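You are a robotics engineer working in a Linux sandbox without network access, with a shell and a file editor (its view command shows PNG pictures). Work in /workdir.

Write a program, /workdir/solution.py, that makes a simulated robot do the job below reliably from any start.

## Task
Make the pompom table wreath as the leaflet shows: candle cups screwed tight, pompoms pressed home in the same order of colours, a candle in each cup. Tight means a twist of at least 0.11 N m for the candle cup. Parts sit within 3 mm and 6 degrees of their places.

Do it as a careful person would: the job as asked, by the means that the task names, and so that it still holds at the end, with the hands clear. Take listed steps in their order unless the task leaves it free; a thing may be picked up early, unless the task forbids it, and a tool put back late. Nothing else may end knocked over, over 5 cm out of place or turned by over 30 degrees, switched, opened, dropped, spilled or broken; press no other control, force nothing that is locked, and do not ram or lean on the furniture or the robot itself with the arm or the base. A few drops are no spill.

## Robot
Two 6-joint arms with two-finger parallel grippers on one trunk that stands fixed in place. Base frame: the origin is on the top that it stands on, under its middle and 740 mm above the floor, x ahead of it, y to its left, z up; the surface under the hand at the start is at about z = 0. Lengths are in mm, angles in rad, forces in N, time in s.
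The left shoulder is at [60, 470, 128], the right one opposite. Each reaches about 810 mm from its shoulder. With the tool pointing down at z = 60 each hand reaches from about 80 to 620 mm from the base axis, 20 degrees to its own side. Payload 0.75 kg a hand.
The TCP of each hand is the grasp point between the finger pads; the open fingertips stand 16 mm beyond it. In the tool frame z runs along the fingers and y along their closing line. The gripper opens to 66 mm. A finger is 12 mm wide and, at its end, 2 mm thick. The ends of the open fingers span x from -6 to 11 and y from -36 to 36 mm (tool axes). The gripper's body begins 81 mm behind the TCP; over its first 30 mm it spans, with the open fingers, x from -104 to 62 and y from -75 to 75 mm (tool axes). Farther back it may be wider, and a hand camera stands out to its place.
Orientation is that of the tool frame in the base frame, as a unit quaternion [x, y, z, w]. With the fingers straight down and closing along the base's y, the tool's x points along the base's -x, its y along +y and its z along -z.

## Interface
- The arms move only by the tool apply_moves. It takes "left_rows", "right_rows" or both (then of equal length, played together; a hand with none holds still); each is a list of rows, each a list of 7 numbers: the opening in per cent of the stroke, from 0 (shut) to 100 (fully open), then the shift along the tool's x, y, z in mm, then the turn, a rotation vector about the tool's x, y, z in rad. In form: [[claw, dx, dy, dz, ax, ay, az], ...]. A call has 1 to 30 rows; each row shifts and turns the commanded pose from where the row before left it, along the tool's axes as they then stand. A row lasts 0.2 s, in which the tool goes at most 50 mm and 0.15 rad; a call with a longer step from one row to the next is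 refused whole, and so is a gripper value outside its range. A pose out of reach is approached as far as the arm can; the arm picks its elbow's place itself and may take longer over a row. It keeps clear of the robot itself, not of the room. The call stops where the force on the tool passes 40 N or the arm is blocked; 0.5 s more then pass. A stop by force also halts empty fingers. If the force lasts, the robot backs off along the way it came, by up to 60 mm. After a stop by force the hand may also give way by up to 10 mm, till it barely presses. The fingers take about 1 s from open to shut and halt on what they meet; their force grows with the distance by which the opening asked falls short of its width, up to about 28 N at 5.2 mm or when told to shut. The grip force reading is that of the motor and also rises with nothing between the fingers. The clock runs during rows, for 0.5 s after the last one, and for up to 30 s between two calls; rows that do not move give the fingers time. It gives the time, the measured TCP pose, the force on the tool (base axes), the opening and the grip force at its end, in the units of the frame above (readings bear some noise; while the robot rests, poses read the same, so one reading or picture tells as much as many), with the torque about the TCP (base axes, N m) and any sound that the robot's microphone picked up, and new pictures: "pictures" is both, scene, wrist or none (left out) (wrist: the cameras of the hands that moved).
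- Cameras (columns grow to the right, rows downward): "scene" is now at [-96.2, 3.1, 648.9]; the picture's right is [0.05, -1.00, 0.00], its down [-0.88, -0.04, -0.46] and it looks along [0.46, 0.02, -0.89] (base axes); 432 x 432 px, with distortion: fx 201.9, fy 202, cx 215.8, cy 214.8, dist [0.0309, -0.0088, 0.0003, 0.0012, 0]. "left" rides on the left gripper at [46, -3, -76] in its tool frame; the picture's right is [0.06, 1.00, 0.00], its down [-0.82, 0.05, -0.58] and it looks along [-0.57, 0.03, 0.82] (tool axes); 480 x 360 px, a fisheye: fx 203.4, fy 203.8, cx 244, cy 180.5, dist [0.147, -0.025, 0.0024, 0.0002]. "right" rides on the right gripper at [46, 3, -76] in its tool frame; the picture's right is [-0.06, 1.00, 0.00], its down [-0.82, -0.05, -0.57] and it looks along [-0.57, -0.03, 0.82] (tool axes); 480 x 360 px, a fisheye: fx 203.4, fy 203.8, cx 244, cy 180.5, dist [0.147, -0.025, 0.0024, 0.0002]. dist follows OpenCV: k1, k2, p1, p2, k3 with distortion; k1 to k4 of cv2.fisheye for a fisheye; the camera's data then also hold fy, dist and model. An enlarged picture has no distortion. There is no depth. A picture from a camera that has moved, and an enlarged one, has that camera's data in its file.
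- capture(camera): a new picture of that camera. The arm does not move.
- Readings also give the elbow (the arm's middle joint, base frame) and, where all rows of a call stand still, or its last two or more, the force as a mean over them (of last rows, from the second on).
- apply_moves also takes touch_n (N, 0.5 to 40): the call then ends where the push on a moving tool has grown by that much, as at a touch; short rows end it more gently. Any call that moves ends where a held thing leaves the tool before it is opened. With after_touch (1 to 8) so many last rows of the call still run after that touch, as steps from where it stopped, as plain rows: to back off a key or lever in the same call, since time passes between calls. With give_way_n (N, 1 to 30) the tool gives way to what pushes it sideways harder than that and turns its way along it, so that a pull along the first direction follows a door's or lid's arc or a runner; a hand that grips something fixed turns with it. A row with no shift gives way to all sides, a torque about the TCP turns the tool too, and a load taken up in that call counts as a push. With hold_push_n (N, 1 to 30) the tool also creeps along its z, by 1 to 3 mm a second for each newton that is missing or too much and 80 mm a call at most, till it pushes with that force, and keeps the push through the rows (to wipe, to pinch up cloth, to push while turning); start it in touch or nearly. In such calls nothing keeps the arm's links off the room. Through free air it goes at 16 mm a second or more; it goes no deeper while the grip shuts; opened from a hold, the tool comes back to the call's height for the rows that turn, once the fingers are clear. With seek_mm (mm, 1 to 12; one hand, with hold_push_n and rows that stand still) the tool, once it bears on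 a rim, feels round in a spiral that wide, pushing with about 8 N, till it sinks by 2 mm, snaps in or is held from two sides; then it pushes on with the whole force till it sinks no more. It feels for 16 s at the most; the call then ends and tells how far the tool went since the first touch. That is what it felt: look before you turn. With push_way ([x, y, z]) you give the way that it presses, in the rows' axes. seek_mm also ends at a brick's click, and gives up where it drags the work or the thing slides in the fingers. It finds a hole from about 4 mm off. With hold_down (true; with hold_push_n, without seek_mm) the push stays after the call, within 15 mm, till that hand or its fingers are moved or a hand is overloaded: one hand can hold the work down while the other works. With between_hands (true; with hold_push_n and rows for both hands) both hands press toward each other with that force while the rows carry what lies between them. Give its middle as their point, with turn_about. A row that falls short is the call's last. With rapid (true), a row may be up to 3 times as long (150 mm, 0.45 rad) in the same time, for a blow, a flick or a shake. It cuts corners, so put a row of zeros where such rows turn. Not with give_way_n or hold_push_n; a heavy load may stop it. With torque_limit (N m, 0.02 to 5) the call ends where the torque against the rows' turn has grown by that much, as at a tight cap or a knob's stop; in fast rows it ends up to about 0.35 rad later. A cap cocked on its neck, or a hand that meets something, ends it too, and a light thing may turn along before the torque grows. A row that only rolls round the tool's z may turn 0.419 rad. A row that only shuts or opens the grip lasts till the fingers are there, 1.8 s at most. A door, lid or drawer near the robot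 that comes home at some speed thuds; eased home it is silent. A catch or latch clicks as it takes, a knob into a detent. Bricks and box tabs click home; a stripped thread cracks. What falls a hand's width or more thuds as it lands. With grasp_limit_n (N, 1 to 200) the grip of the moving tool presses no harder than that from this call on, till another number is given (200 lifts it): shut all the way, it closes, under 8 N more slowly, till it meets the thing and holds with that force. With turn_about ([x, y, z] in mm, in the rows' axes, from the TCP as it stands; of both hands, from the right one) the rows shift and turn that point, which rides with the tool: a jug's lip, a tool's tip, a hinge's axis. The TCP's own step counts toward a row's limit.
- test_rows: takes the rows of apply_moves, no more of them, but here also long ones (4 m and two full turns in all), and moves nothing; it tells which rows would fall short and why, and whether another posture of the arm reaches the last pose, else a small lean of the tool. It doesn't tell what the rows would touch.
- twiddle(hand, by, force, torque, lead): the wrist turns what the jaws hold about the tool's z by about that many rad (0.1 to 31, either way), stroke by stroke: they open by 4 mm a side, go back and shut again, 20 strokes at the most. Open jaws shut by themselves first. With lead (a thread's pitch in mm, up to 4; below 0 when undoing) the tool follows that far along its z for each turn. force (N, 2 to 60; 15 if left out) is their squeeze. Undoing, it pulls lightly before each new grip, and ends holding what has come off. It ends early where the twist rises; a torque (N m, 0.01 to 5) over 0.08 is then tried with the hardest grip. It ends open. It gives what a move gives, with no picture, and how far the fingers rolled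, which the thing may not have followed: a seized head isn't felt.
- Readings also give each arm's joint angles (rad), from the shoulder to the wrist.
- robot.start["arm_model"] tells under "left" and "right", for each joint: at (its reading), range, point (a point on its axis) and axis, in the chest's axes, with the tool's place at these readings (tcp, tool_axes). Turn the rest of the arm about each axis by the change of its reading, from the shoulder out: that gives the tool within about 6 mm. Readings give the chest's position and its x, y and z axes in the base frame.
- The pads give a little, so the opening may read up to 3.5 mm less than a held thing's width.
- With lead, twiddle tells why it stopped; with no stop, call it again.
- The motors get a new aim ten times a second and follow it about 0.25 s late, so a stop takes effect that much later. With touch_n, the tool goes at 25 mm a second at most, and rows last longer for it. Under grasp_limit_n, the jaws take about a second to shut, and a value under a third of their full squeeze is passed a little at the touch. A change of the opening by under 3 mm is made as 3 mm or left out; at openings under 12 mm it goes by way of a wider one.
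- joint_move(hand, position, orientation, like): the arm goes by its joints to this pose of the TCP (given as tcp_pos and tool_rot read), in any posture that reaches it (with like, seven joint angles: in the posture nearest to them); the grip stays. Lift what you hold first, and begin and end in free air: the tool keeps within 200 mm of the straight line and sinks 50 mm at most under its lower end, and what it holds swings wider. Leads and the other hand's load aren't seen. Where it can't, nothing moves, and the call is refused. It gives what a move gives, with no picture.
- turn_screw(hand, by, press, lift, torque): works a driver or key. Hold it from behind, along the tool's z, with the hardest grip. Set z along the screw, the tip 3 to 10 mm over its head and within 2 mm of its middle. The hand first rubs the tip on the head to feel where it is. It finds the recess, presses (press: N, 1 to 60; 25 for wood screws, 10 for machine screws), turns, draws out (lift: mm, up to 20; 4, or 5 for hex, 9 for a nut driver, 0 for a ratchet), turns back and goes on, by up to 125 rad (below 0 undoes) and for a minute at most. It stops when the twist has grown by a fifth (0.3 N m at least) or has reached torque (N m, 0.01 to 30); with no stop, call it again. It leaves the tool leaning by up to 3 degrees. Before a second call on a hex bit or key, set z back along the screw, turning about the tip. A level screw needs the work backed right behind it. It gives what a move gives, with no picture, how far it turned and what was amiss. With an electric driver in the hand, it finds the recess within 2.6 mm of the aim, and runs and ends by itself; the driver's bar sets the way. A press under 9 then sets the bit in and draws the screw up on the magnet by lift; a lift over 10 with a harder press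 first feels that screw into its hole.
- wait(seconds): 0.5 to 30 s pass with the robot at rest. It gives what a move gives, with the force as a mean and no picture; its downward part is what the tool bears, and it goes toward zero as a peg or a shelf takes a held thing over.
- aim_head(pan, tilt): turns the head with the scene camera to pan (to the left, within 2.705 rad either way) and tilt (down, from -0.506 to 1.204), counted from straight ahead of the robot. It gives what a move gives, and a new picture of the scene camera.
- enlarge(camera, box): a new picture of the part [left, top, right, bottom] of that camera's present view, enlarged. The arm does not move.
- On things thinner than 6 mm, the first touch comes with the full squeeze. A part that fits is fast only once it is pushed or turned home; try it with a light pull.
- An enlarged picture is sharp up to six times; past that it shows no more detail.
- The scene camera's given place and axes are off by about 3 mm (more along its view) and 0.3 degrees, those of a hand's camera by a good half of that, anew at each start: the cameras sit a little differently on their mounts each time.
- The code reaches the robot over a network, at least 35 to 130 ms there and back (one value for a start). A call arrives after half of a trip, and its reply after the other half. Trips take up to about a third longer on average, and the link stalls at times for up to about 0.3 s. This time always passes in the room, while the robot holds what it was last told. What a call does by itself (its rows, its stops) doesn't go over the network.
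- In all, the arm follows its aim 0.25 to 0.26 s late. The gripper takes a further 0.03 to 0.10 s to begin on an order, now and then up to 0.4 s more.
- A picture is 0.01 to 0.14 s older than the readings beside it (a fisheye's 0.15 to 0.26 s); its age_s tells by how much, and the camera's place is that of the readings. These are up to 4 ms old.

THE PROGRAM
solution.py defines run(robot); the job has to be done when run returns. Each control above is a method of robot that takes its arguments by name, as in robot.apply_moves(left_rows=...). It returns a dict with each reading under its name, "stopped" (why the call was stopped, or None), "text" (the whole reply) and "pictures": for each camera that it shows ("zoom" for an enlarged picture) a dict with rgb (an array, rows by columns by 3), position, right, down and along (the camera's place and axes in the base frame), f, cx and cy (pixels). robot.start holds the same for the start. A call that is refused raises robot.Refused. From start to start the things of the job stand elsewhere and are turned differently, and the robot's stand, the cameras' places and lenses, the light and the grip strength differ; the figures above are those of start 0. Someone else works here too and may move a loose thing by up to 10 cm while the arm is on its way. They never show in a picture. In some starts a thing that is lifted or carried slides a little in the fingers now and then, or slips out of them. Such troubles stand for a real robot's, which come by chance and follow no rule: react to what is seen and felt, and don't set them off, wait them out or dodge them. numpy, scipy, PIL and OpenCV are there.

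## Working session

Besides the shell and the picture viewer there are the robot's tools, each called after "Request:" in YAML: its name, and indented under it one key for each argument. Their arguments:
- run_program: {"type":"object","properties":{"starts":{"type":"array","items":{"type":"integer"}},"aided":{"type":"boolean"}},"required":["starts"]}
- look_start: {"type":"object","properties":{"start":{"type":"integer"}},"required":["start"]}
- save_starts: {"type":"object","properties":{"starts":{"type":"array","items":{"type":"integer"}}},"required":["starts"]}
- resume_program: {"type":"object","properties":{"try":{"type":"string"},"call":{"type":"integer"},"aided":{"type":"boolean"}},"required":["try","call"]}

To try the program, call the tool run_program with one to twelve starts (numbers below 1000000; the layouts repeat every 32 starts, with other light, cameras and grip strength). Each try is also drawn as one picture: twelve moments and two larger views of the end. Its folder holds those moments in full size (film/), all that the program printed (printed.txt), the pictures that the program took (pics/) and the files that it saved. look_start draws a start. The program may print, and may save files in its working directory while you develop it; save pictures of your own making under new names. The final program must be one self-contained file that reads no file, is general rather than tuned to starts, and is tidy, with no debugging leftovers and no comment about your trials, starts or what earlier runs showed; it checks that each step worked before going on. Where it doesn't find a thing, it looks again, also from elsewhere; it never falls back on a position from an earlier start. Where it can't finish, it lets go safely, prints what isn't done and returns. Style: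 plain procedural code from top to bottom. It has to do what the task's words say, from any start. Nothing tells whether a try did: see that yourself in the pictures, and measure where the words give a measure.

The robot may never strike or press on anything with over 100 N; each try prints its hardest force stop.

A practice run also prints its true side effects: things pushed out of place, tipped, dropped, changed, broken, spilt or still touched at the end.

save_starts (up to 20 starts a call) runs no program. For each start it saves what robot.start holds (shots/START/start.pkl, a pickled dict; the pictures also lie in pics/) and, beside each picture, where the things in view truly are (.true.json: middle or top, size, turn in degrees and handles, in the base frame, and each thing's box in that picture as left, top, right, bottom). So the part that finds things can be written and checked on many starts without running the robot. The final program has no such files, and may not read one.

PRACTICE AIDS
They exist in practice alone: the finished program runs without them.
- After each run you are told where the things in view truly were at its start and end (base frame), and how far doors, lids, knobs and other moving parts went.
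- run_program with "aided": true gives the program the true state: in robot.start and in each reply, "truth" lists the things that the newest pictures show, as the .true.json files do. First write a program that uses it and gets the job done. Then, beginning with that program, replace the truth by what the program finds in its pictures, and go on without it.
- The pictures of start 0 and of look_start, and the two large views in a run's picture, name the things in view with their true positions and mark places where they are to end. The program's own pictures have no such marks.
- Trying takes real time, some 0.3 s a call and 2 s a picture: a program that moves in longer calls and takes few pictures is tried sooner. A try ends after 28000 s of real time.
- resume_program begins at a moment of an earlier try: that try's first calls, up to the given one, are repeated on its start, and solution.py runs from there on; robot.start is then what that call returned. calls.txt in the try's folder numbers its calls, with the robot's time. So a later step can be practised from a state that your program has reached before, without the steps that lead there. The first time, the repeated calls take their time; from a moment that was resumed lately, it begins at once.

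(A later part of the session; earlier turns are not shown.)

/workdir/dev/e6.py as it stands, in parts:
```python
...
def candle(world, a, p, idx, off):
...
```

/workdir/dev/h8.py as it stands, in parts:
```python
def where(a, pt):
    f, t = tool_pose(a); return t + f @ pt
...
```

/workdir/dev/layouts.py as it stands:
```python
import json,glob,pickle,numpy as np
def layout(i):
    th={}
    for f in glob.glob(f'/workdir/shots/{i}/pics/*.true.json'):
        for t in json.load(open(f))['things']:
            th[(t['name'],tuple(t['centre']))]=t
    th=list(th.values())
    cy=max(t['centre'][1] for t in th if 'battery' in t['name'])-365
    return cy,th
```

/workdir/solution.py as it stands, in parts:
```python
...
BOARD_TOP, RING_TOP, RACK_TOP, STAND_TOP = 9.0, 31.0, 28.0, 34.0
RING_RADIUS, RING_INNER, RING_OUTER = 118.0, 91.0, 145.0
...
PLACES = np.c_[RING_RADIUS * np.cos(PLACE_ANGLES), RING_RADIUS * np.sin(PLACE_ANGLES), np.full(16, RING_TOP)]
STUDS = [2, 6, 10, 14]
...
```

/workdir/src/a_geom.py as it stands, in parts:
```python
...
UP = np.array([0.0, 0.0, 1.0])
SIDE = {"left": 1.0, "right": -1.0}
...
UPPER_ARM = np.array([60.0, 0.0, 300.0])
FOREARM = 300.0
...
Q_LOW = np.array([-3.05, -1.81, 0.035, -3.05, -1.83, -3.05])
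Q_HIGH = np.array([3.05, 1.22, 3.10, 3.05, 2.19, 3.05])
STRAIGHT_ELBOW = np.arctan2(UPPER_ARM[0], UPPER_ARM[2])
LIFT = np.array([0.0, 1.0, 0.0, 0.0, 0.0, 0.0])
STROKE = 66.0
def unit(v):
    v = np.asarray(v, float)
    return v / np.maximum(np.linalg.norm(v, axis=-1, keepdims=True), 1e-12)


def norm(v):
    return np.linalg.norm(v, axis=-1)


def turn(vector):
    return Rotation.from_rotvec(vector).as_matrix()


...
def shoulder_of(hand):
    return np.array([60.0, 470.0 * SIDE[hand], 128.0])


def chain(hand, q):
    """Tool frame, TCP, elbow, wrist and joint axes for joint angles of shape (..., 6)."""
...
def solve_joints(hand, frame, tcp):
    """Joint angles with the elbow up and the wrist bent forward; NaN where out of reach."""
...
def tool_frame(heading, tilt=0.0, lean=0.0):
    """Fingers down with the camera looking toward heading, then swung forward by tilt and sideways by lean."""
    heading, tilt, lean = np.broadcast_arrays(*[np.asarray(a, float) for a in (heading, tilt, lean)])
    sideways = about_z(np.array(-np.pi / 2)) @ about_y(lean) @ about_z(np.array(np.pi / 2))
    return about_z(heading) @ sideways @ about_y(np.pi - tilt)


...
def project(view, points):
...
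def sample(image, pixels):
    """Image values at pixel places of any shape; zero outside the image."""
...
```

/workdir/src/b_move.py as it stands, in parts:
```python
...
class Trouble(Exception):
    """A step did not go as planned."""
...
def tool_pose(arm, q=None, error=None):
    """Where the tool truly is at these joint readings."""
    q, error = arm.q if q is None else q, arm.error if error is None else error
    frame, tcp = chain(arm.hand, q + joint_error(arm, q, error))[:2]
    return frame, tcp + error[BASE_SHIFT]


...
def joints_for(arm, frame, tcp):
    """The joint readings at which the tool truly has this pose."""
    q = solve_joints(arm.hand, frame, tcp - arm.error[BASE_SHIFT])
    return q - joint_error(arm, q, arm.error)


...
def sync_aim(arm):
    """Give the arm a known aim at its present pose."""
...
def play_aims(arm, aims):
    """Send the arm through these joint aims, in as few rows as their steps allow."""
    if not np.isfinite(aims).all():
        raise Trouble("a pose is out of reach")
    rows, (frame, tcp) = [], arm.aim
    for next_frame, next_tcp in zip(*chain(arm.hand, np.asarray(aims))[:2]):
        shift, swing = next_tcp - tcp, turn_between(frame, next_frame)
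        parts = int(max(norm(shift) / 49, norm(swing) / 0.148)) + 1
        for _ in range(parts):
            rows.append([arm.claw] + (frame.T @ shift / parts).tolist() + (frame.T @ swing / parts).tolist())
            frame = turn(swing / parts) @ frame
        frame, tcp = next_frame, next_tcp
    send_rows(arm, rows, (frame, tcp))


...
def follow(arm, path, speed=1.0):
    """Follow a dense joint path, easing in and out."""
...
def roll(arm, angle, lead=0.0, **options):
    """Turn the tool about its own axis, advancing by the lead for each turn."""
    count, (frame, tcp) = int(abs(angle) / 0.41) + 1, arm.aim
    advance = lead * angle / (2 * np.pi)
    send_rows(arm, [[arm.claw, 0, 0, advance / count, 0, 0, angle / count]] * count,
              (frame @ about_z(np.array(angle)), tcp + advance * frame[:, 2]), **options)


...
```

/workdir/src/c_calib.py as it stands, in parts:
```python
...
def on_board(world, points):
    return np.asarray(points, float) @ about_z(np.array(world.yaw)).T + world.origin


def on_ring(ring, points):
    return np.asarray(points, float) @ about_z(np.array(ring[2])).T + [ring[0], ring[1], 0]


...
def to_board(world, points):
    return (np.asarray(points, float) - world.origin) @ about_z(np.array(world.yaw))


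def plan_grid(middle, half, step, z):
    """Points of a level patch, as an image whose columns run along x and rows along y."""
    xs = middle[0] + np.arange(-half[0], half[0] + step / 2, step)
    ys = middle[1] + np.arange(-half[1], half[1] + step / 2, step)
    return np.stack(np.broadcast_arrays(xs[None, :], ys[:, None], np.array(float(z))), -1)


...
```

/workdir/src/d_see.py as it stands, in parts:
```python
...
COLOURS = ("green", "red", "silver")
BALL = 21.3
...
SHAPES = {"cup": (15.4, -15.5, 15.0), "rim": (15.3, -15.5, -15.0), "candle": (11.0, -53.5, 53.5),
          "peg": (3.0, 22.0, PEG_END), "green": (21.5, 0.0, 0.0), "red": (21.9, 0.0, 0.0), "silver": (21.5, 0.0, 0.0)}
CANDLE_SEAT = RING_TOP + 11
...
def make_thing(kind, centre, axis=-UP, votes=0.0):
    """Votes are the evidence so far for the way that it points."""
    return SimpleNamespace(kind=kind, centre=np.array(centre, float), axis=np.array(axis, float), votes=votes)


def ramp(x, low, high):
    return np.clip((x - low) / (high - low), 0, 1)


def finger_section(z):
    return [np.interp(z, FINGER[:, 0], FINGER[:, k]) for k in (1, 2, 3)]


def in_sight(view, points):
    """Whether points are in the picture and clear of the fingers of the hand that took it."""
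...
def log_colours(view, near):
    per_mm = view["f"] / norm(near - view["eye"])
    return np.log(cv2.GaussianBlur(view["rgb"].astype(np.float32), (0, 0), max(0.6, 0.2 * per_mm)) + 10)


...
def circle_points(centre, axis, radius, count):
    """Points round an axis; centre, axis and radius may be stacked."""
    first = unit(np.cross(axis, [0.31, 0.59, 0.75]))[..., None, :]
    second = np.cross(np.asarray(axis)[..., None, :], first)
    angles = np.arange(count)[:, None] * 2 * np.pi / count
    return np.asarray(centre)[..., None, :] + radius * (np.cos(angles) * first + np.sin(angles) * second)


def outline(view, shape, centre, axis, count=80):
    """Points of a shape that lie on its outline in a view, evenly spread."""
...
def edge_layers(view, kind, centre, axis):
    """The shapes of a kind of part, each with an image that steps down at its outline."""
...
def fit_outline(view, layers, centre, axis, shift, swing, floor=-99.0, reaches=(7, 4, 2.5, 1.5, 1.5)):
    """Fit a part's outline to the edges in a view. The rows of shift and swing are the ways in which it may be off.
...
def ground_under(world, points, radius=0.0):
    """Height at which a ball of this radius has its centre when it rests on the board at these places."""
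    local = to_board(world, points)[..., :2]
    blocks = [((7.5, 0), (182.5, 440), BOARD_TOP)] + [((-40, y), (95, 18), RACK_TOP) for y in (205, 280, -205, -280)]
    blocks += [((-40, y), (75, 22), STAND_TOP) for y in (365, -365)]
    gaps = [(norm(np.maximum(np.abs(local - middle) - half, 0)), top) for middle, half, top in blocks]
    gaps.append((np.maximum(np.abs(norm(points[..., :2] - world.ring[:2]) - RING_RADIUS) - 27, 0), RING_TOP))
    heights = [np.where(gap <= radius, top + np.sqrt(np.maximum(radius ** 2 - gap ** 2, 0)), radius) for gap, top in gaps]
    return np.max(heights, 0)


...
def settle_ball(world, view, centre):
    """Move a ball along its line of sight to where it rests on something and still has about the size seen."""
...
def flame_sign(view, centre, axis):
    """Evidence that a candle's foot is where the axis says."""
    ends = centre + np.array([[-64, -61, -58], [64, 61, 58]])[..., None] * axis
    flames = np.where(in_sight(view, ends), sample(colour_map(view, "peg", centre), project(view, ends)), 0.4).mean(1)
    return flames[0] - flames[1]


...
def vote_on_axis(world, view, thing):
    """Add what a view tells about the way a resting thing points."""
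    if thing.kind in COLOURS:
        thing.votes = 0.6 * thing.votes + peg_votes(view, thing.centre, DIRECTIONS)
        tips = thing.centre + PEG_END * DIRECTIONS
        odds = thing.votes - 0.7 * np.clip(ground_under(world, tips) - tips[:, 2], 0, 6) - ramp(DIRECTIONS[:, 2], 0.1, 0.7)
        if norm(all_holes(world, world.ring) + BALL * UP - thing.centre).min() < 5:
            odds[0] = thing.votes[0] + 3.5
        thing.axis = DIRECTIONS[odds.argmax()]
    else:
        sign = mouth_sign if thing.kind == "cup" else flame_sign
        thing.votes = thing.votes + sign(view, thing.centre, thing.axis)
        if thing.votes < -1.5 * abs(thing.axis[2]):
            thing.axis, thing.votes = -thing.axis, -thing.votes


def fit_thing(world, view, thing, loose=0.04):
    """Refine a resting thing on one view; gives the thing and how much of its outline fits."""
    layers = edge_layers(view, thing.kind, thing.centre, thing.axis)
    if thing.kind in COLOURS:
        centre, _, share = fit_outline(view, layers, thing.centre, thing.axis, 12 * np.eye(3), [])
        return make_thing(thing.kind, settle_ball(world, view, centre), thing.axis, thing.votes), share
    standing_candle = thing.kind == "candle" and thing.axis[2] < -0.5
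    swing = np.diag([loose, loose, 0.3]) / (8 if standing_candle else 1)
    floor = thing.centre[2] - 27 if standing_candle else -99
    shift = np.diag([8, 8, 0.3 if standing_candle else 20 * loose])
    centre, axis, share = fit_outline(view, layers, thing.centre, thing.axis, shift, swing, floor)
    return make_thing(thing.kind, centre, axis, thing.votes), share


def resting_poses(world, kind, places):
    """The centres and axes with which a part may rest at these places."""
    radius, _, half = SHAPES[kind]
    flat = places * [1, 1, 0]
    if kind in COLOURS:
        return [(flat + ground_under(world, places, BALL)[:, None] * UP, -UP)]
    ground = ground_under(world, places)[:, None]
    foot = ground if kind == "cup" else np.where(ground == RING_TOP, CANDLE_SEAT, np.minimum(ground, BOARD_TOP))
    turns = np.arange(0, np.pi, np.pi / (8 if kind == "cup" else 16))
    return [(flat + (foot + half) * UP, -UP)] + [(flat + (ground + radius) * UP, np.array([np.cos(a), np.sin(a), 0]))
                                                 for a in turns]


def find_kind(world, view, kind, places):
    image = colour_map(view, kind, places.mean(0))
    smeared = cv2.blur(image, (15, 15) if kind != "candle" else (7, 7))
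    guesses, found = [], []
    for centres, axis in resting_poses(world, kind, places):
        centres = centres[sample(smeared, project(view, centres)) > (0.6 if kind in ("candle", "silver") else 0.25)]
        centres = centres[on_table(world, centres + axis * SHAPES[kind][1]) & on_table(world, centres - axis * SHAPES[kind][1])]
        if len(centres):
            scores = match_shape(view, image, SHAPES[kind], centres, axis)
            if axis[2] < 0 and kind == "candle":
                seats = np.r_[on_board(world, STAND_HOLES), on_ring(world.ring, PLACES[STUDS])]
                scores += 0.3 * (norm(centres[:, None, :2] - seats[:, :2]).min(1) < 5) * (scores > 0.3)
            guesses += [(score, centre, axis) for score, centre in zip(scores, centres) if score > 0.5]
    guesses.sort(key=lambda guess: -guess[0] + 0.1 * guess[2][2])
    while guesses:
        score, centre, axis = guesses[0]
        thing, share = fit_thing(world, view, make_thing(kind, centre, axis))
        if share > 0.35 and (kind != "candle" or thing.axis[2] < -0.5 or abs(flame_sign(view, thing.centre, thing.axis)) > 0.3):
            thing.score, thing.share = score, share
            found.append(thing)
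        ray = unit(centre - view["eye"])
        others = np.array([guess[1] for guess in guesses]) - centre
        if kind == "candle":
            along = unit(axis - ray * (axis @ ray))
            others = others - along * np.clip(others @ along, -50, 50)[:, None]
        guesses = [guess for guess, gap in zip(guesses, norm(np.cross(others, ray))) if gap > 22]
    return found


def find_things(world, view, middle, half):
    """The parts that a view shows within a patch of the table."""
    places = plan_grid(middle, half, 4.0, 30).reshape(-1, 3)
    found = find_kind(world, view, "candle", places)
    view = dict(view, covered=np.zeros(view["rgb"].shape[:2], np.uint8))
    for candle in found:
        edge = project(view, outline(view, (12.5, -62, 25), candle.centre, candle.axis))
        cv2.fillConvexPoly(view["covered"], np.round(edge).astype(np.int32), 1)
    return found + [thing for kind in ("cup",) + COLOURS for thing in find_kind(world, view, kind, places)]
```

```bash
cd /workdir && python3 - <<'E'
def sub(path, old, new):
    s=open(path).read(); assert s.count(old)==1,(path,old,s.count(old)); open(path,'w').write(s.replace(old,new))
D='src/d_see.py'
sub(D,'''    blocks = [((7.5, 0), (182.5, 440), BOARD_TOP)] + [((-40, y), (95, 18), RACK_TOP) for y in (205, 280, -205, -280)]
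    blocks += [((-40, y), (75, 22), STAND_TOP) for y in (365, -365)]
    gaps = [(norm(np.maximum(np.abs(local - middle) - half, 0)), top) for middle, half, top in blocks]
''','''    gaps = [(norm(np.maximum(np.abs(local - middle) - half, 0)), top) for middle, half, top in BLOCKS]
''')
sub(D,'''odds[0] = thing.votes[0] + 3.5''','''odds[0] = thing.votes[0] + 8''')
sub(D,'''def ramp(x, low, high):''','''def seat_of(world, kind, place):
    """The part as it sits at its place on the ring."""
    height = {"cup": 15.5, "candle": CANDLE_SEAT - RING_TOP + 53.5}.get(kind, BALL + 1)
    return make_thing(kind, on_ring(world.ring, PLACES[place]) + height * UP)


def all_things(world):
    return world.things + [seat_of(world, kind, place) for kind, place in world.placed]


def ramp(x, low, high):''')
s=open(D).read()
a=s.index('def fit_thing'); b=s.index('def resting_poses')
s=s[:a]+'''def fit_thing(world, view, thing):
    """Refine a resting thing on one view; gives the thing and how much of its outline fits."""
    layers = edge_layers(view, thing.kind, thing.centre, thing.axis)
    if thing.kind in COLOURS:
        centre, _, share = fit_outline(view, layers, thing.centre, thing.axis, 12 * np.eye(3), [])
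        return make_thing(thing.kind, settle_ball(world, view, centre), thing.axis, thing.votes), share
    around = ground_under(world, circle_points(thing.centre, UP, 17, 8))
    level = thing.kind == "candle" or np.ptp(around) == 0
    swing = np.diag([0.002, 0.002, 0.3] if level else [0.04, 0.04, 0.3])
    floor = thing.centre[2] - 27 if thing.kind == "candle" and thing.axis[2] < -0.5 else -99
    centre, axis, share = fit_outline(view, layers, thing.centre, thing.axis, np.diag([8, 8, 0.1 if level else 0.8]), swing, floor)
    return make_thing(thing.kind, centre, axis, thing.votes), share


def shows_candle(view, candle, wood):
    """Whether a standing candle's pale body is seen just above its seat; wood is a point of bare wood near it."""
    side = unit(np.cross(candle.centre - view["eye"], UP))
    body = (candle.centre + np.arange(-20, 5, 4)[:, None, None] * UP + np.array([-5, 0, 5])[:, None] * side).reshape(-1, 3)
    logs = log_colours(view, candle.centre)
    here, bare = [sample(logs, project(view, points)) for points in (body[in_sight(view, body)], circle_points(wood, UP, 12, 12))]
    bare = bare[np.argsort(bare[:, 0] - bare[:, 2])[-3]]
    warmth = (here[:, 0] - here[:, 2]) / (bare[0] - bare[2])
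    return ((warmth > 0.05) & (warmth < 0.72) & (here[:, 1] > bare[1] - 0.4)).sum() > 0.6 * len(body)


'''+s[b:]
sub_old='''            if axis[2] < 0 and kind == "candle":
                seats = np.r_[on_board(world, STAND_HOLES), on_ring(world.ring, PLACES[STUDS])]
                scores += 0.3 * (norm(centres[:, None, :2] - seats[:, :2]).min(1) < 5) * (scores > 0.3)
'''
assert sub_old in s; s=s.replace(sub_old,'')
s=s.replace('''        if share > 0.35 and (kind != "candle" or thing.axis[2] < -0.5 or abs(flame_sign(view, thing.centre, thing.axis)) > 0.3):
            thing.score, thing.share = score, share
''','''        if share > 0.35 and (kind != "candle" or abs(flame_sign(view, thing.centre, thing.axis)) > 0.3):
            thing.clarity = score + share
''')
s=s.replace("votes=votes)","votes=votes, clarity=0.0)")
a=s.index('def find_things')
s=s[:a]+'''def cover_up(world, view):
    """The view without the leaflet and the known candles, which would be taken for other things."""
    covered = np.zeros(view["rgb"].shape[:2], np.uint8)
    edges = [on_board(world, np.linspace(LEAFLET, np.roll(LEAFLET, -1, 0), 20, axis=1).reshape(-1, 3))]
    edges += [outline(view, (12.5, -66, 28), thing.centre, thing.axis) for thing in all_things(world) if thing.kind == "candle"]
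    for edge in edges:
        edge = edge[unit(edge - view["eye"]) @ view["frame"][:, 2] > 0.2]
        if len(edge) > 2:
            cv2.fillPoly(covered, [np.round(project(view, edge)).astype(np.int32)], 1)
    return dict(view, covered=covered)


def find_things(world, view, middle, half, kinds=("cup",) + COLOURS):
    """The parts that a view shows within a patch of the table."""
    places, view = plan_grid(middle, half, 4.0, 30).reshape(-1, 3), cover_up(world, view)
    return [thing for kind in kinds for thing in find_kind(world, view, kind, places)]


'''
open(D,'w').write(s)
E
cat > src/e_plan.py <<'E'
# ---------------------------------------------------------------------------------------------------------------------
# Planning: what is in the way, and which grips and ways keep clear of it. An arm's load is a thing in the tool's axes.

WIDTH = {"cup": 31.0, "candle": 21.0, "green": 41.0, "red": 41.0, "silver": 41.0}
OPENING = {"cup": 48.0, "candle": 40.0, "green": 57.0, "red": 57.0, "silver": 57.0}
HOVER = {"cup": 65.0, "candle": 90.0, "green": 65.0, "red": 65.0, "silver": 65.0}
# Balls that cover the gripper's rail, cameras and wrist, as x, y, z and radius in the tool's axes.
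HAND_BALLS = np.array([[x, y, -88, 19] for x in (-26, -2, 21) for y in np.linspace(-65, 65, 7)] + [[51, 0, -84, 20]]
                      + [[x, y, z, 26] for x, z in ((-100, -112), (-78, -122), (-100, -126)) for y in (-10, 10)]
                      + [[-8, 4, z, 48] for z in (-140, -195)], float)


def hand_balls(width, load=None):
    """Balls that cover a hand with its fingers this far open, and what it holds."""
    balls = []
    for z in (15, 8, 0, -10, -20, -30, -41, -53, -66):
        low, high, thick = finger_section(z)
        balls += [[x, side * (width / 2 + out), z, 1 + 0.04 * (16 - z)] for side in (-1, 1) for out in (0, thick)
                  for x in np.linspace(low, high, 2 + int((high - low) / 17))]
    if load is not None:
        stations = {"cup": [(0, 22)], "candle": [(t, 13) for t in range(-60, 50, 13)]}.get(load.kind, [(0, 22), (34, 4)])
        balls += [[*(load.centre + along * load.axis), radius] for along, radius in stations]
    return np.r_[balls, HAND_BALLS]


def gap_from(outside):
    """Signed distance to a solid, from how far points lie outside each of its bounds."""
    outside = np.stack(np.broadcast_arrays(*outside), -1)
    return norm(np.maximum(outside, 0)) + np.minimum(outside.max(-1), 0)


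def thing_gap(thing, points):
    radius, low, high = SHAPES[thing.kind]
    if thing.kind in COLOURS:
        return norm(points - thing.centre) - radius
    along = (points - thing.centre) @ thing.axis
    flame = 18 * (thing.kind == "candle")
    return gap_from([norm(points - thing.centre - along[..., None] * thing.axis) - radius - 1, low - flame - along, along - high])


def room_gap(world, points, things):
    """Distance of points from the table, what is fixed on it, the ring and these things."""
    local, z = to_board(world, points), points[..., 2]
    low, high = local.reshape(-1, 3).min(0) - 60, local.reshape(-1, 3).max(0) + 60
    gaps = [z, gap_from([np.abs(norm(points[..., :2] - world.ring[:2]) - RING_RADIUS) - 27, z - RING_TOP])]
    for blocks, margin in ((BLOCKS, 0), (CLUTTER, 4)):
        gaps += [gap_from([np.abs(local[..., 0] - x) - half[0], np.abs(local[..., 1] - y) - half[1], z - top]) - margin
                 for (x, y), half, top in blocks if (np.add((x, y), half) > low[:2]).all() and (np.subtract((x, y), half) < high[:2]).all()]
    front = unit(np.cross(LEAFLET[3] - LEAFLET[0], LEAFLET[1] - LEAFLET[0]))
    gaps.append(gap_from([(local - LEAFLET[0]) @ front, np.abs(local[..., 1]) - LEAFLET[1, 1], z - LEAFLET[2, 2]]) - 6)
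    gaps.append(norm(points[..., :2]) - 60)
    gaps += [gap_from([norm(points[..., :2] - shoulder_of(hand)[:2]) - 110, z - 180]) for hand in SIDE]
    gaps += [thing_gap(thing, points) for thing in things
             if (np.abs(to_board(world, thing.centre) - (low + high) / 2) < (high - low) / 2 + 40).all()]
    return np.min(gaps, 0)


def hand_gap(world, frames, tcps, balls, things):
    """The least clearance of a hand at each of these poses."""
    points = tcps[..., None, :] + balls[:, :3] @ np.swapaxes(frames, -1, -2)
    return (room_gap(world, points, things) - balls[:, 3]).min(-1)


def posture_cost(arm, q):
    """How awkward these joint angles are; infinite where the arm can't work safely."""
    knee, pitch = q[..., 2] - STRAIGHT_ELBOW, q[..., 4]
    out = norm(UPPER_ARM) * np.sin(q[..., 1] + STRAIGHT_ELBOW) + FOREARM * np.sin(q[..., 1] + q[..., 2])
    fine = (((q > Q_LOW + 0.06) & (q < Q_HIGH - 0.06)).all(-1) & (knee > 0.22) & (pitch > 0.3) & (out > 170)
            & ((pitch < 1.65) | (np.abs(q[..., 5]) < 2.2)))
    cost = (ramp(knee, 0.55, 0.2) + ramp(pitch, 0.7, 0.3) + ramp(pitch, 1.6, 2.1) + ramp(np.abs(q[..., 3]), 0.8, 2.4)
            + 0.4 * ramp(np.abs(q[..., 5]), 1.0, 3.0))
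    return np.where(fine, cost, np.inf)


def pose_costs(world, arm, frames, tcps, costs, width, height, things, wanted=1):
    """Costs of poses that are come down to from a height, raised by awkwardness and tightness.

    They are checked from the cheapest on, till so many clear ones are found; all others cost infinitely."""
    q = joints_for(arm, frames, tcps)
    costs = costs + posture_cost(arm, q) + 0.3 * posture_cost(arm, joints_for(arm, frames, tcps + height * UP))
    if not arm.parked:
        costs = costs + 0.4 * np.minimum(norm(np.nan_to_num(q - arm.q)), 1.5)
    order = np.argsort(costs)[:np.isfinite(costs).sum()]
    checked, balls = np.full(len(costs), np.inf), hand_balls(width)
    for first in range(0, len(order), 60):
        chunk = order[first:first + 60]
        gaps = np.full(len(chunk), np.inf)
        for up in (0, 0.2 * height, 0.5 * height, height):
            if len(chunk):
                gaps = np.minimum(gaps, hand_gap(world, frames[chunk], tcps[chunk] + up * UP, balls, things))
                chunk, gaps = chunk[gaps > world.least_gap], gaps[gaps > world.least_gap]
        checked[chunk] = costs[chunk] + 2 * np.clip(1 - gaps / 5, 0, 3) ** 2
        if np.isfinite(checked).sum() >= wanted and checked.min() < costs[order[first]] + 1.5:
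            break
    return checked


def frames_with(held, axis, count=48):
    """The tool frames in which what is held along the axes held points along axis."""
    def basis(a):
        side = unit(np.cross(a, [0.31, 0.59, 0.75]))
        return np.stack([a, side, np.cross(a, side)], -1)

    spins = turn(np.outer(np.arange(count) * 2 * np.pi / count, axis)) @ basis(axis)
    return spins @ np.swapaxes(basis(held), -1, -2)[..., None, :, :]


def slant_of(axis):
    """The angle in degrees by which a held axis points from the fingers toward the hand's camera."""
    return np.degrees(np.arctan2(axis[..., 0], axis[..., 2]))


def grip_cost(kind, axis):
    """How badly a part that is held along this axis suits being put in its place; infinite if it can't be."""
    low, best, high, sideways = {"cup": (-7, 0, 7, 0.1), "candle": (-10, 20, 60, 0.1)}.get(kind, (17, 32, 60, 0.45))
    slant, side = slant_of(axis), np.abs(axis[..., 1])
    return np.where((slant > low) & (slant < high) & (side < sideways), ((slant - best) / 16) ** 2 + 6 * side ** 2, np.inf)


def plan_put(world, arm, load, goal, height):
    """The best tool pose that holds the load as the thing goal lies, with its cost."""
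    frames = frames_with(load.axis, goal.axis)
    tcps = goal.centre - frames @ load.centre
    costs = np.where(frames[:, 2, 2] < -0.4, 1.5 * frames[:, 2, 1] ** 2, np.inf)
    costs = pose_costs(world, arm, frames, tcps, costs, WIDTH[load.kind] + 10, height, all_things(world))
    best = costs.argmin()
    return SimpleNamespace(cost=costs[best], frame=frames[best], tcp=tcps[best], goal=goal)


def plan_delivery(world, arm, load, place):
    goal = seat_of(world, load.kind, place)
    goal.centre += (5 if load.kind in COLOURS else 0) * UP
    plan = plan_put(world, arm, load, goal, {"cup": 28, "candle": 65}.get(load.kind, 32))
    plan.cost += grip_cost(load.kind, load.axis)
    return plan


def hand_for(world, place, hand):
    """The hand that serves a place; for one in the middle, the given hand."""
    y = PLACES[place, 1]
    return hand if abs(y) < 1 else "left" if y > 0 else "right"


def plan_rest(world, arm, load, place):
    """Where and how to put the load down on the bare table, so that it can be taken up again in a better way."""
    taker = hand_for(world, place, arm.hand)
    spots = np.array([[x, y * SIDE[taker], 0] for x in (125, 150) for y in (250, 200, 150, 300)] if taker == arm.hand
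                     else [[150, y, 0] for y in (0, 45, -45)], float)
    crowding = [sum(ramp(norm((thing.centre - spot)[:2]), 150, 50) ** 2 for thing in world.things) for spot in spots]
    spot = spots[np.argmin(np.array(crowding) + 0.01 * np.arange(len(spots)))]
    toward = np.arctan2(*(shoulder_of(taker) - spot)[1::-1])
    ways = {"cup": [(0, 0, 16), (15, 1, 19.5), (90, 4, 16.5)], "candle": [(90, 0, 12)]}.get(load.kind, [(68, 0, 22), (90, 1.5, 22), (112, 4, 22)])
    best = SimpleNamespace(cost=np.inf)
    for slope, cost, height in ways:
        for veer in (0, 0.6, -0.6, 1.2, -1.2)[:1 + 4 * bool(slope)]:
            if cost + abs(veer) < best.cost:
                axis = tool_frame(toward + veer, np.radians(slope))[:, 2]
                plan = plan_put(world, arm, load, make_thing(load.kind, spot + height * UP, axis), 60)
                plan.cost += cost + abs(veer)
                best = plan if plan.cost < best.cost else best
    return best


def held_centres(thing, axes):
    """Where in the tool's axes a thing's centre is to lie when it is gripped along these axes."""
    if thing.kind in COLOURS:
        return np.broadcast_to([2.5, 0, 3], axes.shape)
    if abs(thing.axis[2]) < 0.5:
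        return np.broadcast_to([2.5, 0, 6.5 if thing.kind == "cup" else 9], axes.shape)
    return ([0, 0, 0] if thing.kind == "cup" else [2, 0, 3]) - 6.5 * np.sign(thing.axis[2]) * axes


def plan_pick(world, arm, thing, place):
    """The best way to pick a thing up: one that lets the arm put it in its place, else one to put it down better."""
    slants, sides = np.meshgrid(np.radians(np.arange(-176, 181, 8)), [0, 0.2, -0.2, 0.4, -0.4] if thing.kind in COLOURS else [0])
    axes = unit(np.stack([np.sin(slants), np.tan(sides), np.cos(slants)], -1).reshape(-1, 3))
    centres, frames = held_centres(thing, axes), frames_with(axes, thing.axis)
    grips = np.repeat(np.arange(len(axes)), frames.shape[1])
    frames = frames.reshape(-1, 3, 3)
    usable = (frames[:, 2, 2] < -0.5) & (np.abs(frames[:, 2, 1]) < 0.45)
    grips, frames = grips[usable], frames[usable]
    tcps = thing.centre - (frames @ centres[grips, :, None])[..., 0]
    leaning = 5 * frames[:, 2, 1] ** 2
    suits = grip_cost(thing.kind, axes)[grips]
    plain = 0.4 * np.abs(slant_of(axes)[grips] - 40) / 45 + 3 * axes[grips, 1] ** 2 + (1 + frames[:, 2, 2])
    best = SimpleNamespace(cost=np.inf)
    for direct, costs in ((True, leaning + suits), (False, leaning + plain)):
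        costs = pose_costs(world, arm, frames, tcps, costs, OPENING[thing.kind] + min(world.least_gap, 0), HOVER[thing.kind],
                           all_things(world), 30)
        tried = set()
        for k in np.argsort(costs)[:np.isfinite(costs).sum()]:
            start = costs[k] - suits[k] if direct else costs[k] + 6
            if grips[k] in tried or start > best.cost or len(tried) == (12 if direct else 6):
                continue
            tried.add(grips[k])
            load = make_thing(thing.kind, centres[grips[k]], axes[grips[k]])
            cost = start + (plan_delivery if direct else plan_rest)(world, arm, load, place).cost
            if cost < best.cost:
                best = SimpleNamespace(cost=cost, arm=arm, thing=thing, frame=frames[k], tcp=tcps[k], load=load, direct=direct)
        if best.cost < 7:
            break
    return best


def plan_way(world, arm, goal):
    """A joint path to a posture, lifted by the shoulder just as high as it must be to keep clear."""
    ends = np.array([arm.q, goal])
    tcps = chain(arm.hand, ends)[1]
    balls = hand_balls(max(arm.width, arm.claw * STROKE / 100), arm.load)
    best, best_margin = None, -15.0
    for level in (0, 100, 130, 160, 195, 235, 280, 330):
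        lifts = np.clip((level - tcps[:, 2]) / norm((tcps - shoulder_of(arm.hand))[:, :2]), 0, 0.7)
        corners = np.r_[ends[:1], ends - np.outer(lifts, LIFT), ends[1:]]
        path = np.concatenate([np.linspace(a, b, int(np.abs(b - a).max() / 0.04) + 2) for a, b in zip(corners, corners[1:])])
        frames, points = tool_pose(arm, path)
        gaps = hand_gap(world, frames, points, balls, all_things(world))
        along = np.r_[0, np.cumsum(norm(np.diff(points, axis=0)))]
        needed = np.minimum(np.minimum(gaps[0] + 0.3 * along, gaps[-1] + 0.3 * (along[-1] - along)) - 3, 18)
        margin = (gaps - needed).min()
        if margin > best_margin:
            best, best_margin = path, margin
        if margin >= 0:
            break
    if best is None:
        raise Trouble("no clear way")
    return best


def travel(world, arm, frame, tcp):
    goal = joints_for(arm, frame, tcp)
    if not np.isfinite(goal).all():
        raise Trouble("a pose is out of reach")
    follow(arm, plan_way(world, arm, goal))
    if np.abs(arm.q - goal).max() > 0.1:
        sync_aim(arm)
        raise Trouble("the arm fell short")


def park_pose(arm):
    return tool_frame(0), np.array([330, 520 * SIDE[arm.hand], 250])


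def park(world, arm):
    if not arm.parked:
        travel(world, arm, *park_pose(arm))
        arm.parked = True


E
cat > t3.py <<'E'
# static planner test
exec(open('dev/surv.py').read())
from layouts import layout
import time,sys
def keep(*a): pass
def mkarm(h): return SimpleNamespace(hand=h,error=np.zeros(24),q=solve_joints(h,tool_frame(0),np.array([330,520*SIDE[h],250.])),parked=True,load=None,width=66,claw=100)
rng=np.random.default_rng(0)
for i in map(int,sys.argv[1:]):
    cy,th=layout(i)
    w=SimpleNamespace(origin=np.array([384,cy,0.]),yaw=0.,ring=np.array([384,cy,0.]),placed=set(),things=[],least_gap=0.)
    if cy>50: w.ring+=[-15,-20,-0.15]
    for t in th:
        T=np.radians(t['tilt']); az=np.radians(t['yaw']+90); d=np.array([np.sin(T)*np.cos(az),np.sin(T)*np.sin(az),-np.cos(T)]); c=np.array(t['centre'])
        w.things.append(make_thing('green',c-8*d,d) if 'pompom' in t['name'] else make_thing('cup',c,d) if 'cup' in t['name'] else make_thing('candle',c-9.5*UP,d))
    arms={h:mkarm(h) for h in SIDE}; out=[]; t0=time.time()
    for kind,places in STEPS.items():
        for place in sorted(places,key=lambda p:-abs(PLACES[p,1])):
            k='green' if kind in COLOURS else kind
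            c=[t for t in w.things if t.kind==k]
            if not c:
                w.placed.add((kind,place)); h=hand_for(w,place,'left'); w.placed.remove((kind,place))
                out.append('s%.0f'%plan_delivery(w,arms[h],make_thing(kind,[2.5,0,3],[.53,0,.848]),place).cost); w.placed.add((kind,place)); continue
            c2=[t for t in c if t.centre[1]*PLACES[place,1]>=-1e-3] or c
            t=c2[0]; a=arms['left' if t.centre[1]>0 else 'right']
            p=plan_pick(w,a,t,place)
            if not np.isfinite(p.cost):
                w.least_gap=-4; p=plan_pick(w,a,t,place); w.least_gap=0; out.append(f'!!{kind}{t.centre.round()-w.origin}')
            out.append(f'{k[:2]}{p.cost:.0f}'+('' if getattr(p,'direct',1) else '*'))
            w.things=[x for x in w.things if x is not t]; w.placed.add((kind,place))
    print(i,f'{time.time()-t0:.0f}s',*out)
E
(python3 t3.py $(seq 0 15) > v/a.txt 2>&1 & python3 t3.py $(seq 16 31) > v/b.txt 2>&1; wait; cat v/a.txt v/b.txt)
```

```text
0 5s cu0 cu11* cu0 cu0 gr7* gr1 gr0 gr0 gr0 gr3 gr4 gr0 s0 s0 s0 s0 ca0 ca0 ca0 ca0
1 5s cu0 cu0 cu0 cu0 gr8* gr1 gr1 gr0 gr0 gr4 gr3 gr0 s0 s0 s0 s0 ca0 ca0 ca0 ca0
2 5s cu0 cu0 cu0 cu0 gr9* gr2 gr0 gr0 gr0 gr0 gr7* gr13* s0 s0 s0 s0 ca0 ca0 ca0 ca0
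3 4s cu0 cu7* cu6* cu0 gr2 gr1 gr4 gr0 gr0 gr0 gr0 gr5 s0 s0 s0 s0 ca0 ca0 ca0 ca0
4 4s cu0 cu0 cu0 cu0 gr7* gr0 gr0 gr0 gr0 gr8* gr1 gr6* s0 s0 s0 s0 ca0 ca0 ca0 ca0
5 5s cu0 cu0 cu0 cu0 gr4 gr8* gr0 gr0 gr0 gr0 !!red[ 57. 342.  30.] gr8 gr0 s0 s0 s0 s0 ca0 ca0 ca0 ca0
6 4s cu0 cu0 cu0 cu0 gr0 gr2 gr1 gr0 gr0 gr1 gr6 gr0 s0 s0 s0 s0 ca0 ca0 ca0 ca0
7 5s cu0 cu0 cu0 sinf gr3 gr0 gr2 gr0 gr0 gr5 gr8* gr8* gr2 s0 s0 s0 ca0 ca0 ca0 ca0
8 5s cu0 cu0 cu0 cu0 gr10* gr1 gr0 gr0 gr6 gr8* gr8* gr0 s0 s0 s0 s0 ca0 ca0 ca0 ca0
9 4s cu0 cu0 cu0 cu0 gr10* gr2 gr0 gr0 gr0 gr7* gr0 gr0 s0 s0 s0 s0 ca0 ca0 ca0 ca0
10 5s cu0 cu0 cu0 cu0 gr1 gr1 gr0 gr0 gr0 gr1 !!red[ 52. 323.  30.] gr9* gr0 s0 s0 s0 s0 ca0 ca0 ca0 ca0
11 4s cu0 cu1 cu0 cu0 gr10* gr7* gr0 gr0 gr0 gr4 gr2 gr0 s0 s0 s0 s0 ca0 ca0 ca0 ca0
12 4s cu0 cu0 cu0 cu0 gr6* gr8* gr3 gr0 gr0 gr2 gr9* gr0 s0 s0 s0 s0 ca0 ca0 ca0 ca0
13 5s cu0 cu0 cu6* cu0 gr2 gr0 gr1 gr0 gr0 gr0 gr6* gr11* s0 s0 s0 s0 ca0 ca0 ca0 ca0
14 6s cu0 cu0 cu0 cu0 gr3 gr0 gr2 gr0 !!red[ 76. 202.  30.] gr13* gr1 gr4 gr1 s0 s0 s0 s0 ca0 ca0 ca0 ca0
15 4s cu0 cu8* cu0 cu0 gr4 gr8* gr0 gr0 gr0 gr1 gr2 gr0 s0 s0 s0 s0 ca0 ca0 ca0 ca0
16 4s cu0 cu0 cu0 cu0 gr8* gr0 gr0 gr0 gr0 gr3 gr8* gr6* s0 s0 s0 s0 ca0 ca0 ca0 ca0
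17 4s cu0 cu0 cu0 cu1 gr5 gr2 gr2 gr0 gr0 gr2 gr4 gr0 s0 s0 s0 s0 ca0 ca0 ca0 ca0
18 4s cu0 cu0 cu0 cu0 gr8* gr3 gr0 gr0 gr0 gr0 gr0 gr0 s0 s0 s0 s0 ca0 ca0 ca0 ca0
19 5s cu0 cu0 cu0 sinf gr3 gr0 gr0 gr7* gr0 gr4 gr8* gr8* gr0 s0 s0 s0 ca0 ca0 ca0 ca0
20 5s cu0 cu0 cu0 cu0 gr9* gr4 gr3 gr17* gr0 gr7* gr8* gr0 s0 s0 s0 s0 ca0 ca0 ca0 ca0
21 4s cu0 cu0 cu0 cu0 gr8* gr0 gr0 gr0 gr0 gr8* gr2 gr0 s0 s0 s0 s0 ca0 ca0 ca0 ca0
22 5s cu0 cu0 cu0 cu0 gr0 gr0 !!green[-152.  199.   30.] gr8 gr0 gr0 !!red[ -59. -411.   30.] gr14* gr2 gr0 s0 s0 s0 s0 ca0 ca0 ca0 ca0
23 6s cu0 cu0 cu0 cu0 gr0 gr9* gr0 gr0 gr0 gr0 gr8* gr2 s0 s0 s0 s0 ca0 ca0 ca0 ca0
24 5s cu0 cu0 cu0 cu0 gr8* gr8* gr0 gr0 gr0 gr8* gr8* gr0 s0 s0 s0 s0 ca0 ca0 ca0 ca0
25 5s cu0 cu1 cu0 sinf gr8* gr0 gr3 gr0 gr0 gr2 gr8* gr0 gr0 s0 s0 s0 ca0 ca0 ca0 ca0
26 4s cu0 cu0 cu0 cu0 !!green[ -6. 415.  31.] gr7 gr4 gr3 gr0 gr0 gr0 gr8* gr0 s0 s0 s0 s0 ca0 ca0 ca0 ca0
27 6s cu0 cu1 cu0 cu14* !!green[-105.  311.   35.] gr13* gr3 gr2 gr0 gr0 gr0 !!red[169. 265.  31.] grinf gr0 s0 s0 s0 s0 ca0 ca0 ca0 ca0
28 4s cu0 cu6* cu0 cu0 gr9* gr0 gr1 gr0 gr8* gr6 gr5 gr0 s0 s0 s0 s0 ca0 ca0 ca0 ca0
29 5s cu0 cu7* cu0 cu0 gr9* gr3 gr0 gr0 gr0 gr8* gr3 gr2 s0 s0 s0 s0 ca0 ca0 ca0 ca0
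30 5s cu0 cu0 cu0 cu0 gr0 gr9* gr0 gr0 gr0 gr5 gr6* gr7* s0 s0 s0 s0 ca0 ca0 ca0 ca0
31 5s cu0 cu7* cu0 cu0 gr7 gr1 !!green[-218.  202.   22.] gr14* gr0 gr0 gr0 gr8* gr0 s0 s0 s0 s0 ca0 ca0 ca0 ca0
```

```bash
cd /workdir && python3 - <<'E'
import sys; sys.path.insert(0,'dev')
from layouts import *
for i in (3,13,15,28,29,31,27):
    cy,th=layout(i)
    print(i,cy,[(int(t['centre'][0]-384),int(t['centre'][1]-cy),int(np.hypot(t['centre'][0]-60,470-abs(t['centre'][1])))) for t in th if 'cup' in t['name']],[(int(t['centre'][0]-384),int(t['centre'][1]-cy)) for t in th if 'pompom' in t['name'] and t['centre'][0]>450])
E
```

```text
3 -30.0 [(67, 358, 415), (130, 177, 557), (120, -205, 502), (149, -300, 493)] [(142, 317)]
13 -30.0 [(65, 412, 398), (90, 197, 513), (95, -212, 477), (134, -375, 462)] []
15 70.0 [(-163, 400, 161), (120, 205, 484), (125, -187, 571), (129, -326, 501)] [(80, -453), (114, 295)]
28 20.0 [(67, 348, 404), (120, 205, 507), (99, -211, 506), (168, -271, 538)] [(74, 182), (83, -417)]
29 20.0 [(149, 373, 479), (120, 205, 507), (139, -183, 555), (175, -249, 554)] [(124, 345)]
31 20.0 [(64, 375, 395), (120, 205, 507), (106, -219, 508), (124, -354, 468)] []
27 20.0 [(-20, 424, 305), (120, 205, 507), (120, -205, 527), (219, -254, 592)] [(167, 273)]
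```

```bash
cd /workdir && sed -e "s/            w.things=\[x for/            if k=='cup' and not p.direct:\n                ld=make_thing('cup',[0,0,6.5],[0,0,1.]); fr=frames_with(ld.axis,t.axis); tc=t.centre-fr@ld.centre; print(place,t.centre-w.origin,t.axis,plan_delivery(w,a,ld,place).cost,hand_gap(w,fr,tc,hand_balls(48),w.things).round()[::3],posture_cost(a,joints_for(a,fr,tc+65*UP)).round(1)[::3])\n&/" t3.py > t4.py && python3 t4.py 31 3 28
```

```text
6 [ 64. 375.  25.] [ 0.  0. -1.] 0.0 [-24. -20. -21. -19.  -7.  -3.  -6. -16. -23. -21. -23. -14. -10. -28.
 -12. -11.] [0.  0.  0.1 0.2 0.3 0.3 inf 0.4 0.3 0.2 0.1 0.  0.  0.  0.  0. ]
31 4s cu0 cu7* cu0 cu0 gr7 gr1 !!green[-218.  202.   22.] gr14* gr0 gr0 gr0 gr8* gr0 s0 s0 s0 s0 ca0 ca0 ca0 ca0
6 [ 67. 358.  25.] [-0. -0. -1.] 0.0 [-14. -20. -23. -23. -13.  -3.  -4.  -5. -19. -18. -22. -22.  -8. -13.
 -25.  -7.] [0.  0.  0.1 0.2 0.2 0.3 0.4 0.4 0.3 0.2 0.1 0.1 0.  0.  0.  0. ]
2 [130. 177.  25.] [ 0. -0. -1.] inf [6. 6. 6. 6. 6. 6. 6. 6. 6. 6. 6. 6. 6. 6. 6. 6.] [0.  0.  0.  0.1 0.2 0.3 0.3 inf 0.4 0.3 0.2 0.1 0.  0.  0.  0. ]
3 3s cu0 cu7* cu6* cu0 gr2 gr1 gr4 gr0 gr0 gr0 gr0 gr5 s0 s0 s0 s0 ca0 ca0 ca0 ca0
6 [ 67. 348.  25.] [-0. -0. -1.] 0.0 [ -5. -19. -21. -19. -19.  -4.  -5.  -4. -10. -22. -24. -22. -14.  -3.
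 -22. -14.] [0.  0.  0.1 0.2 0.3 0.3 inf 0.4 0.3 0.2 0.1 0.1 0.  0.  0.  0. ]
28 3s cu0 cu6* cu0 cu0 gr9* gr0 gr1 gr0 gr8* gr6 gr5 gr0 s0 s0 s0 s0 ca0 ca0 ca0 ca0
```

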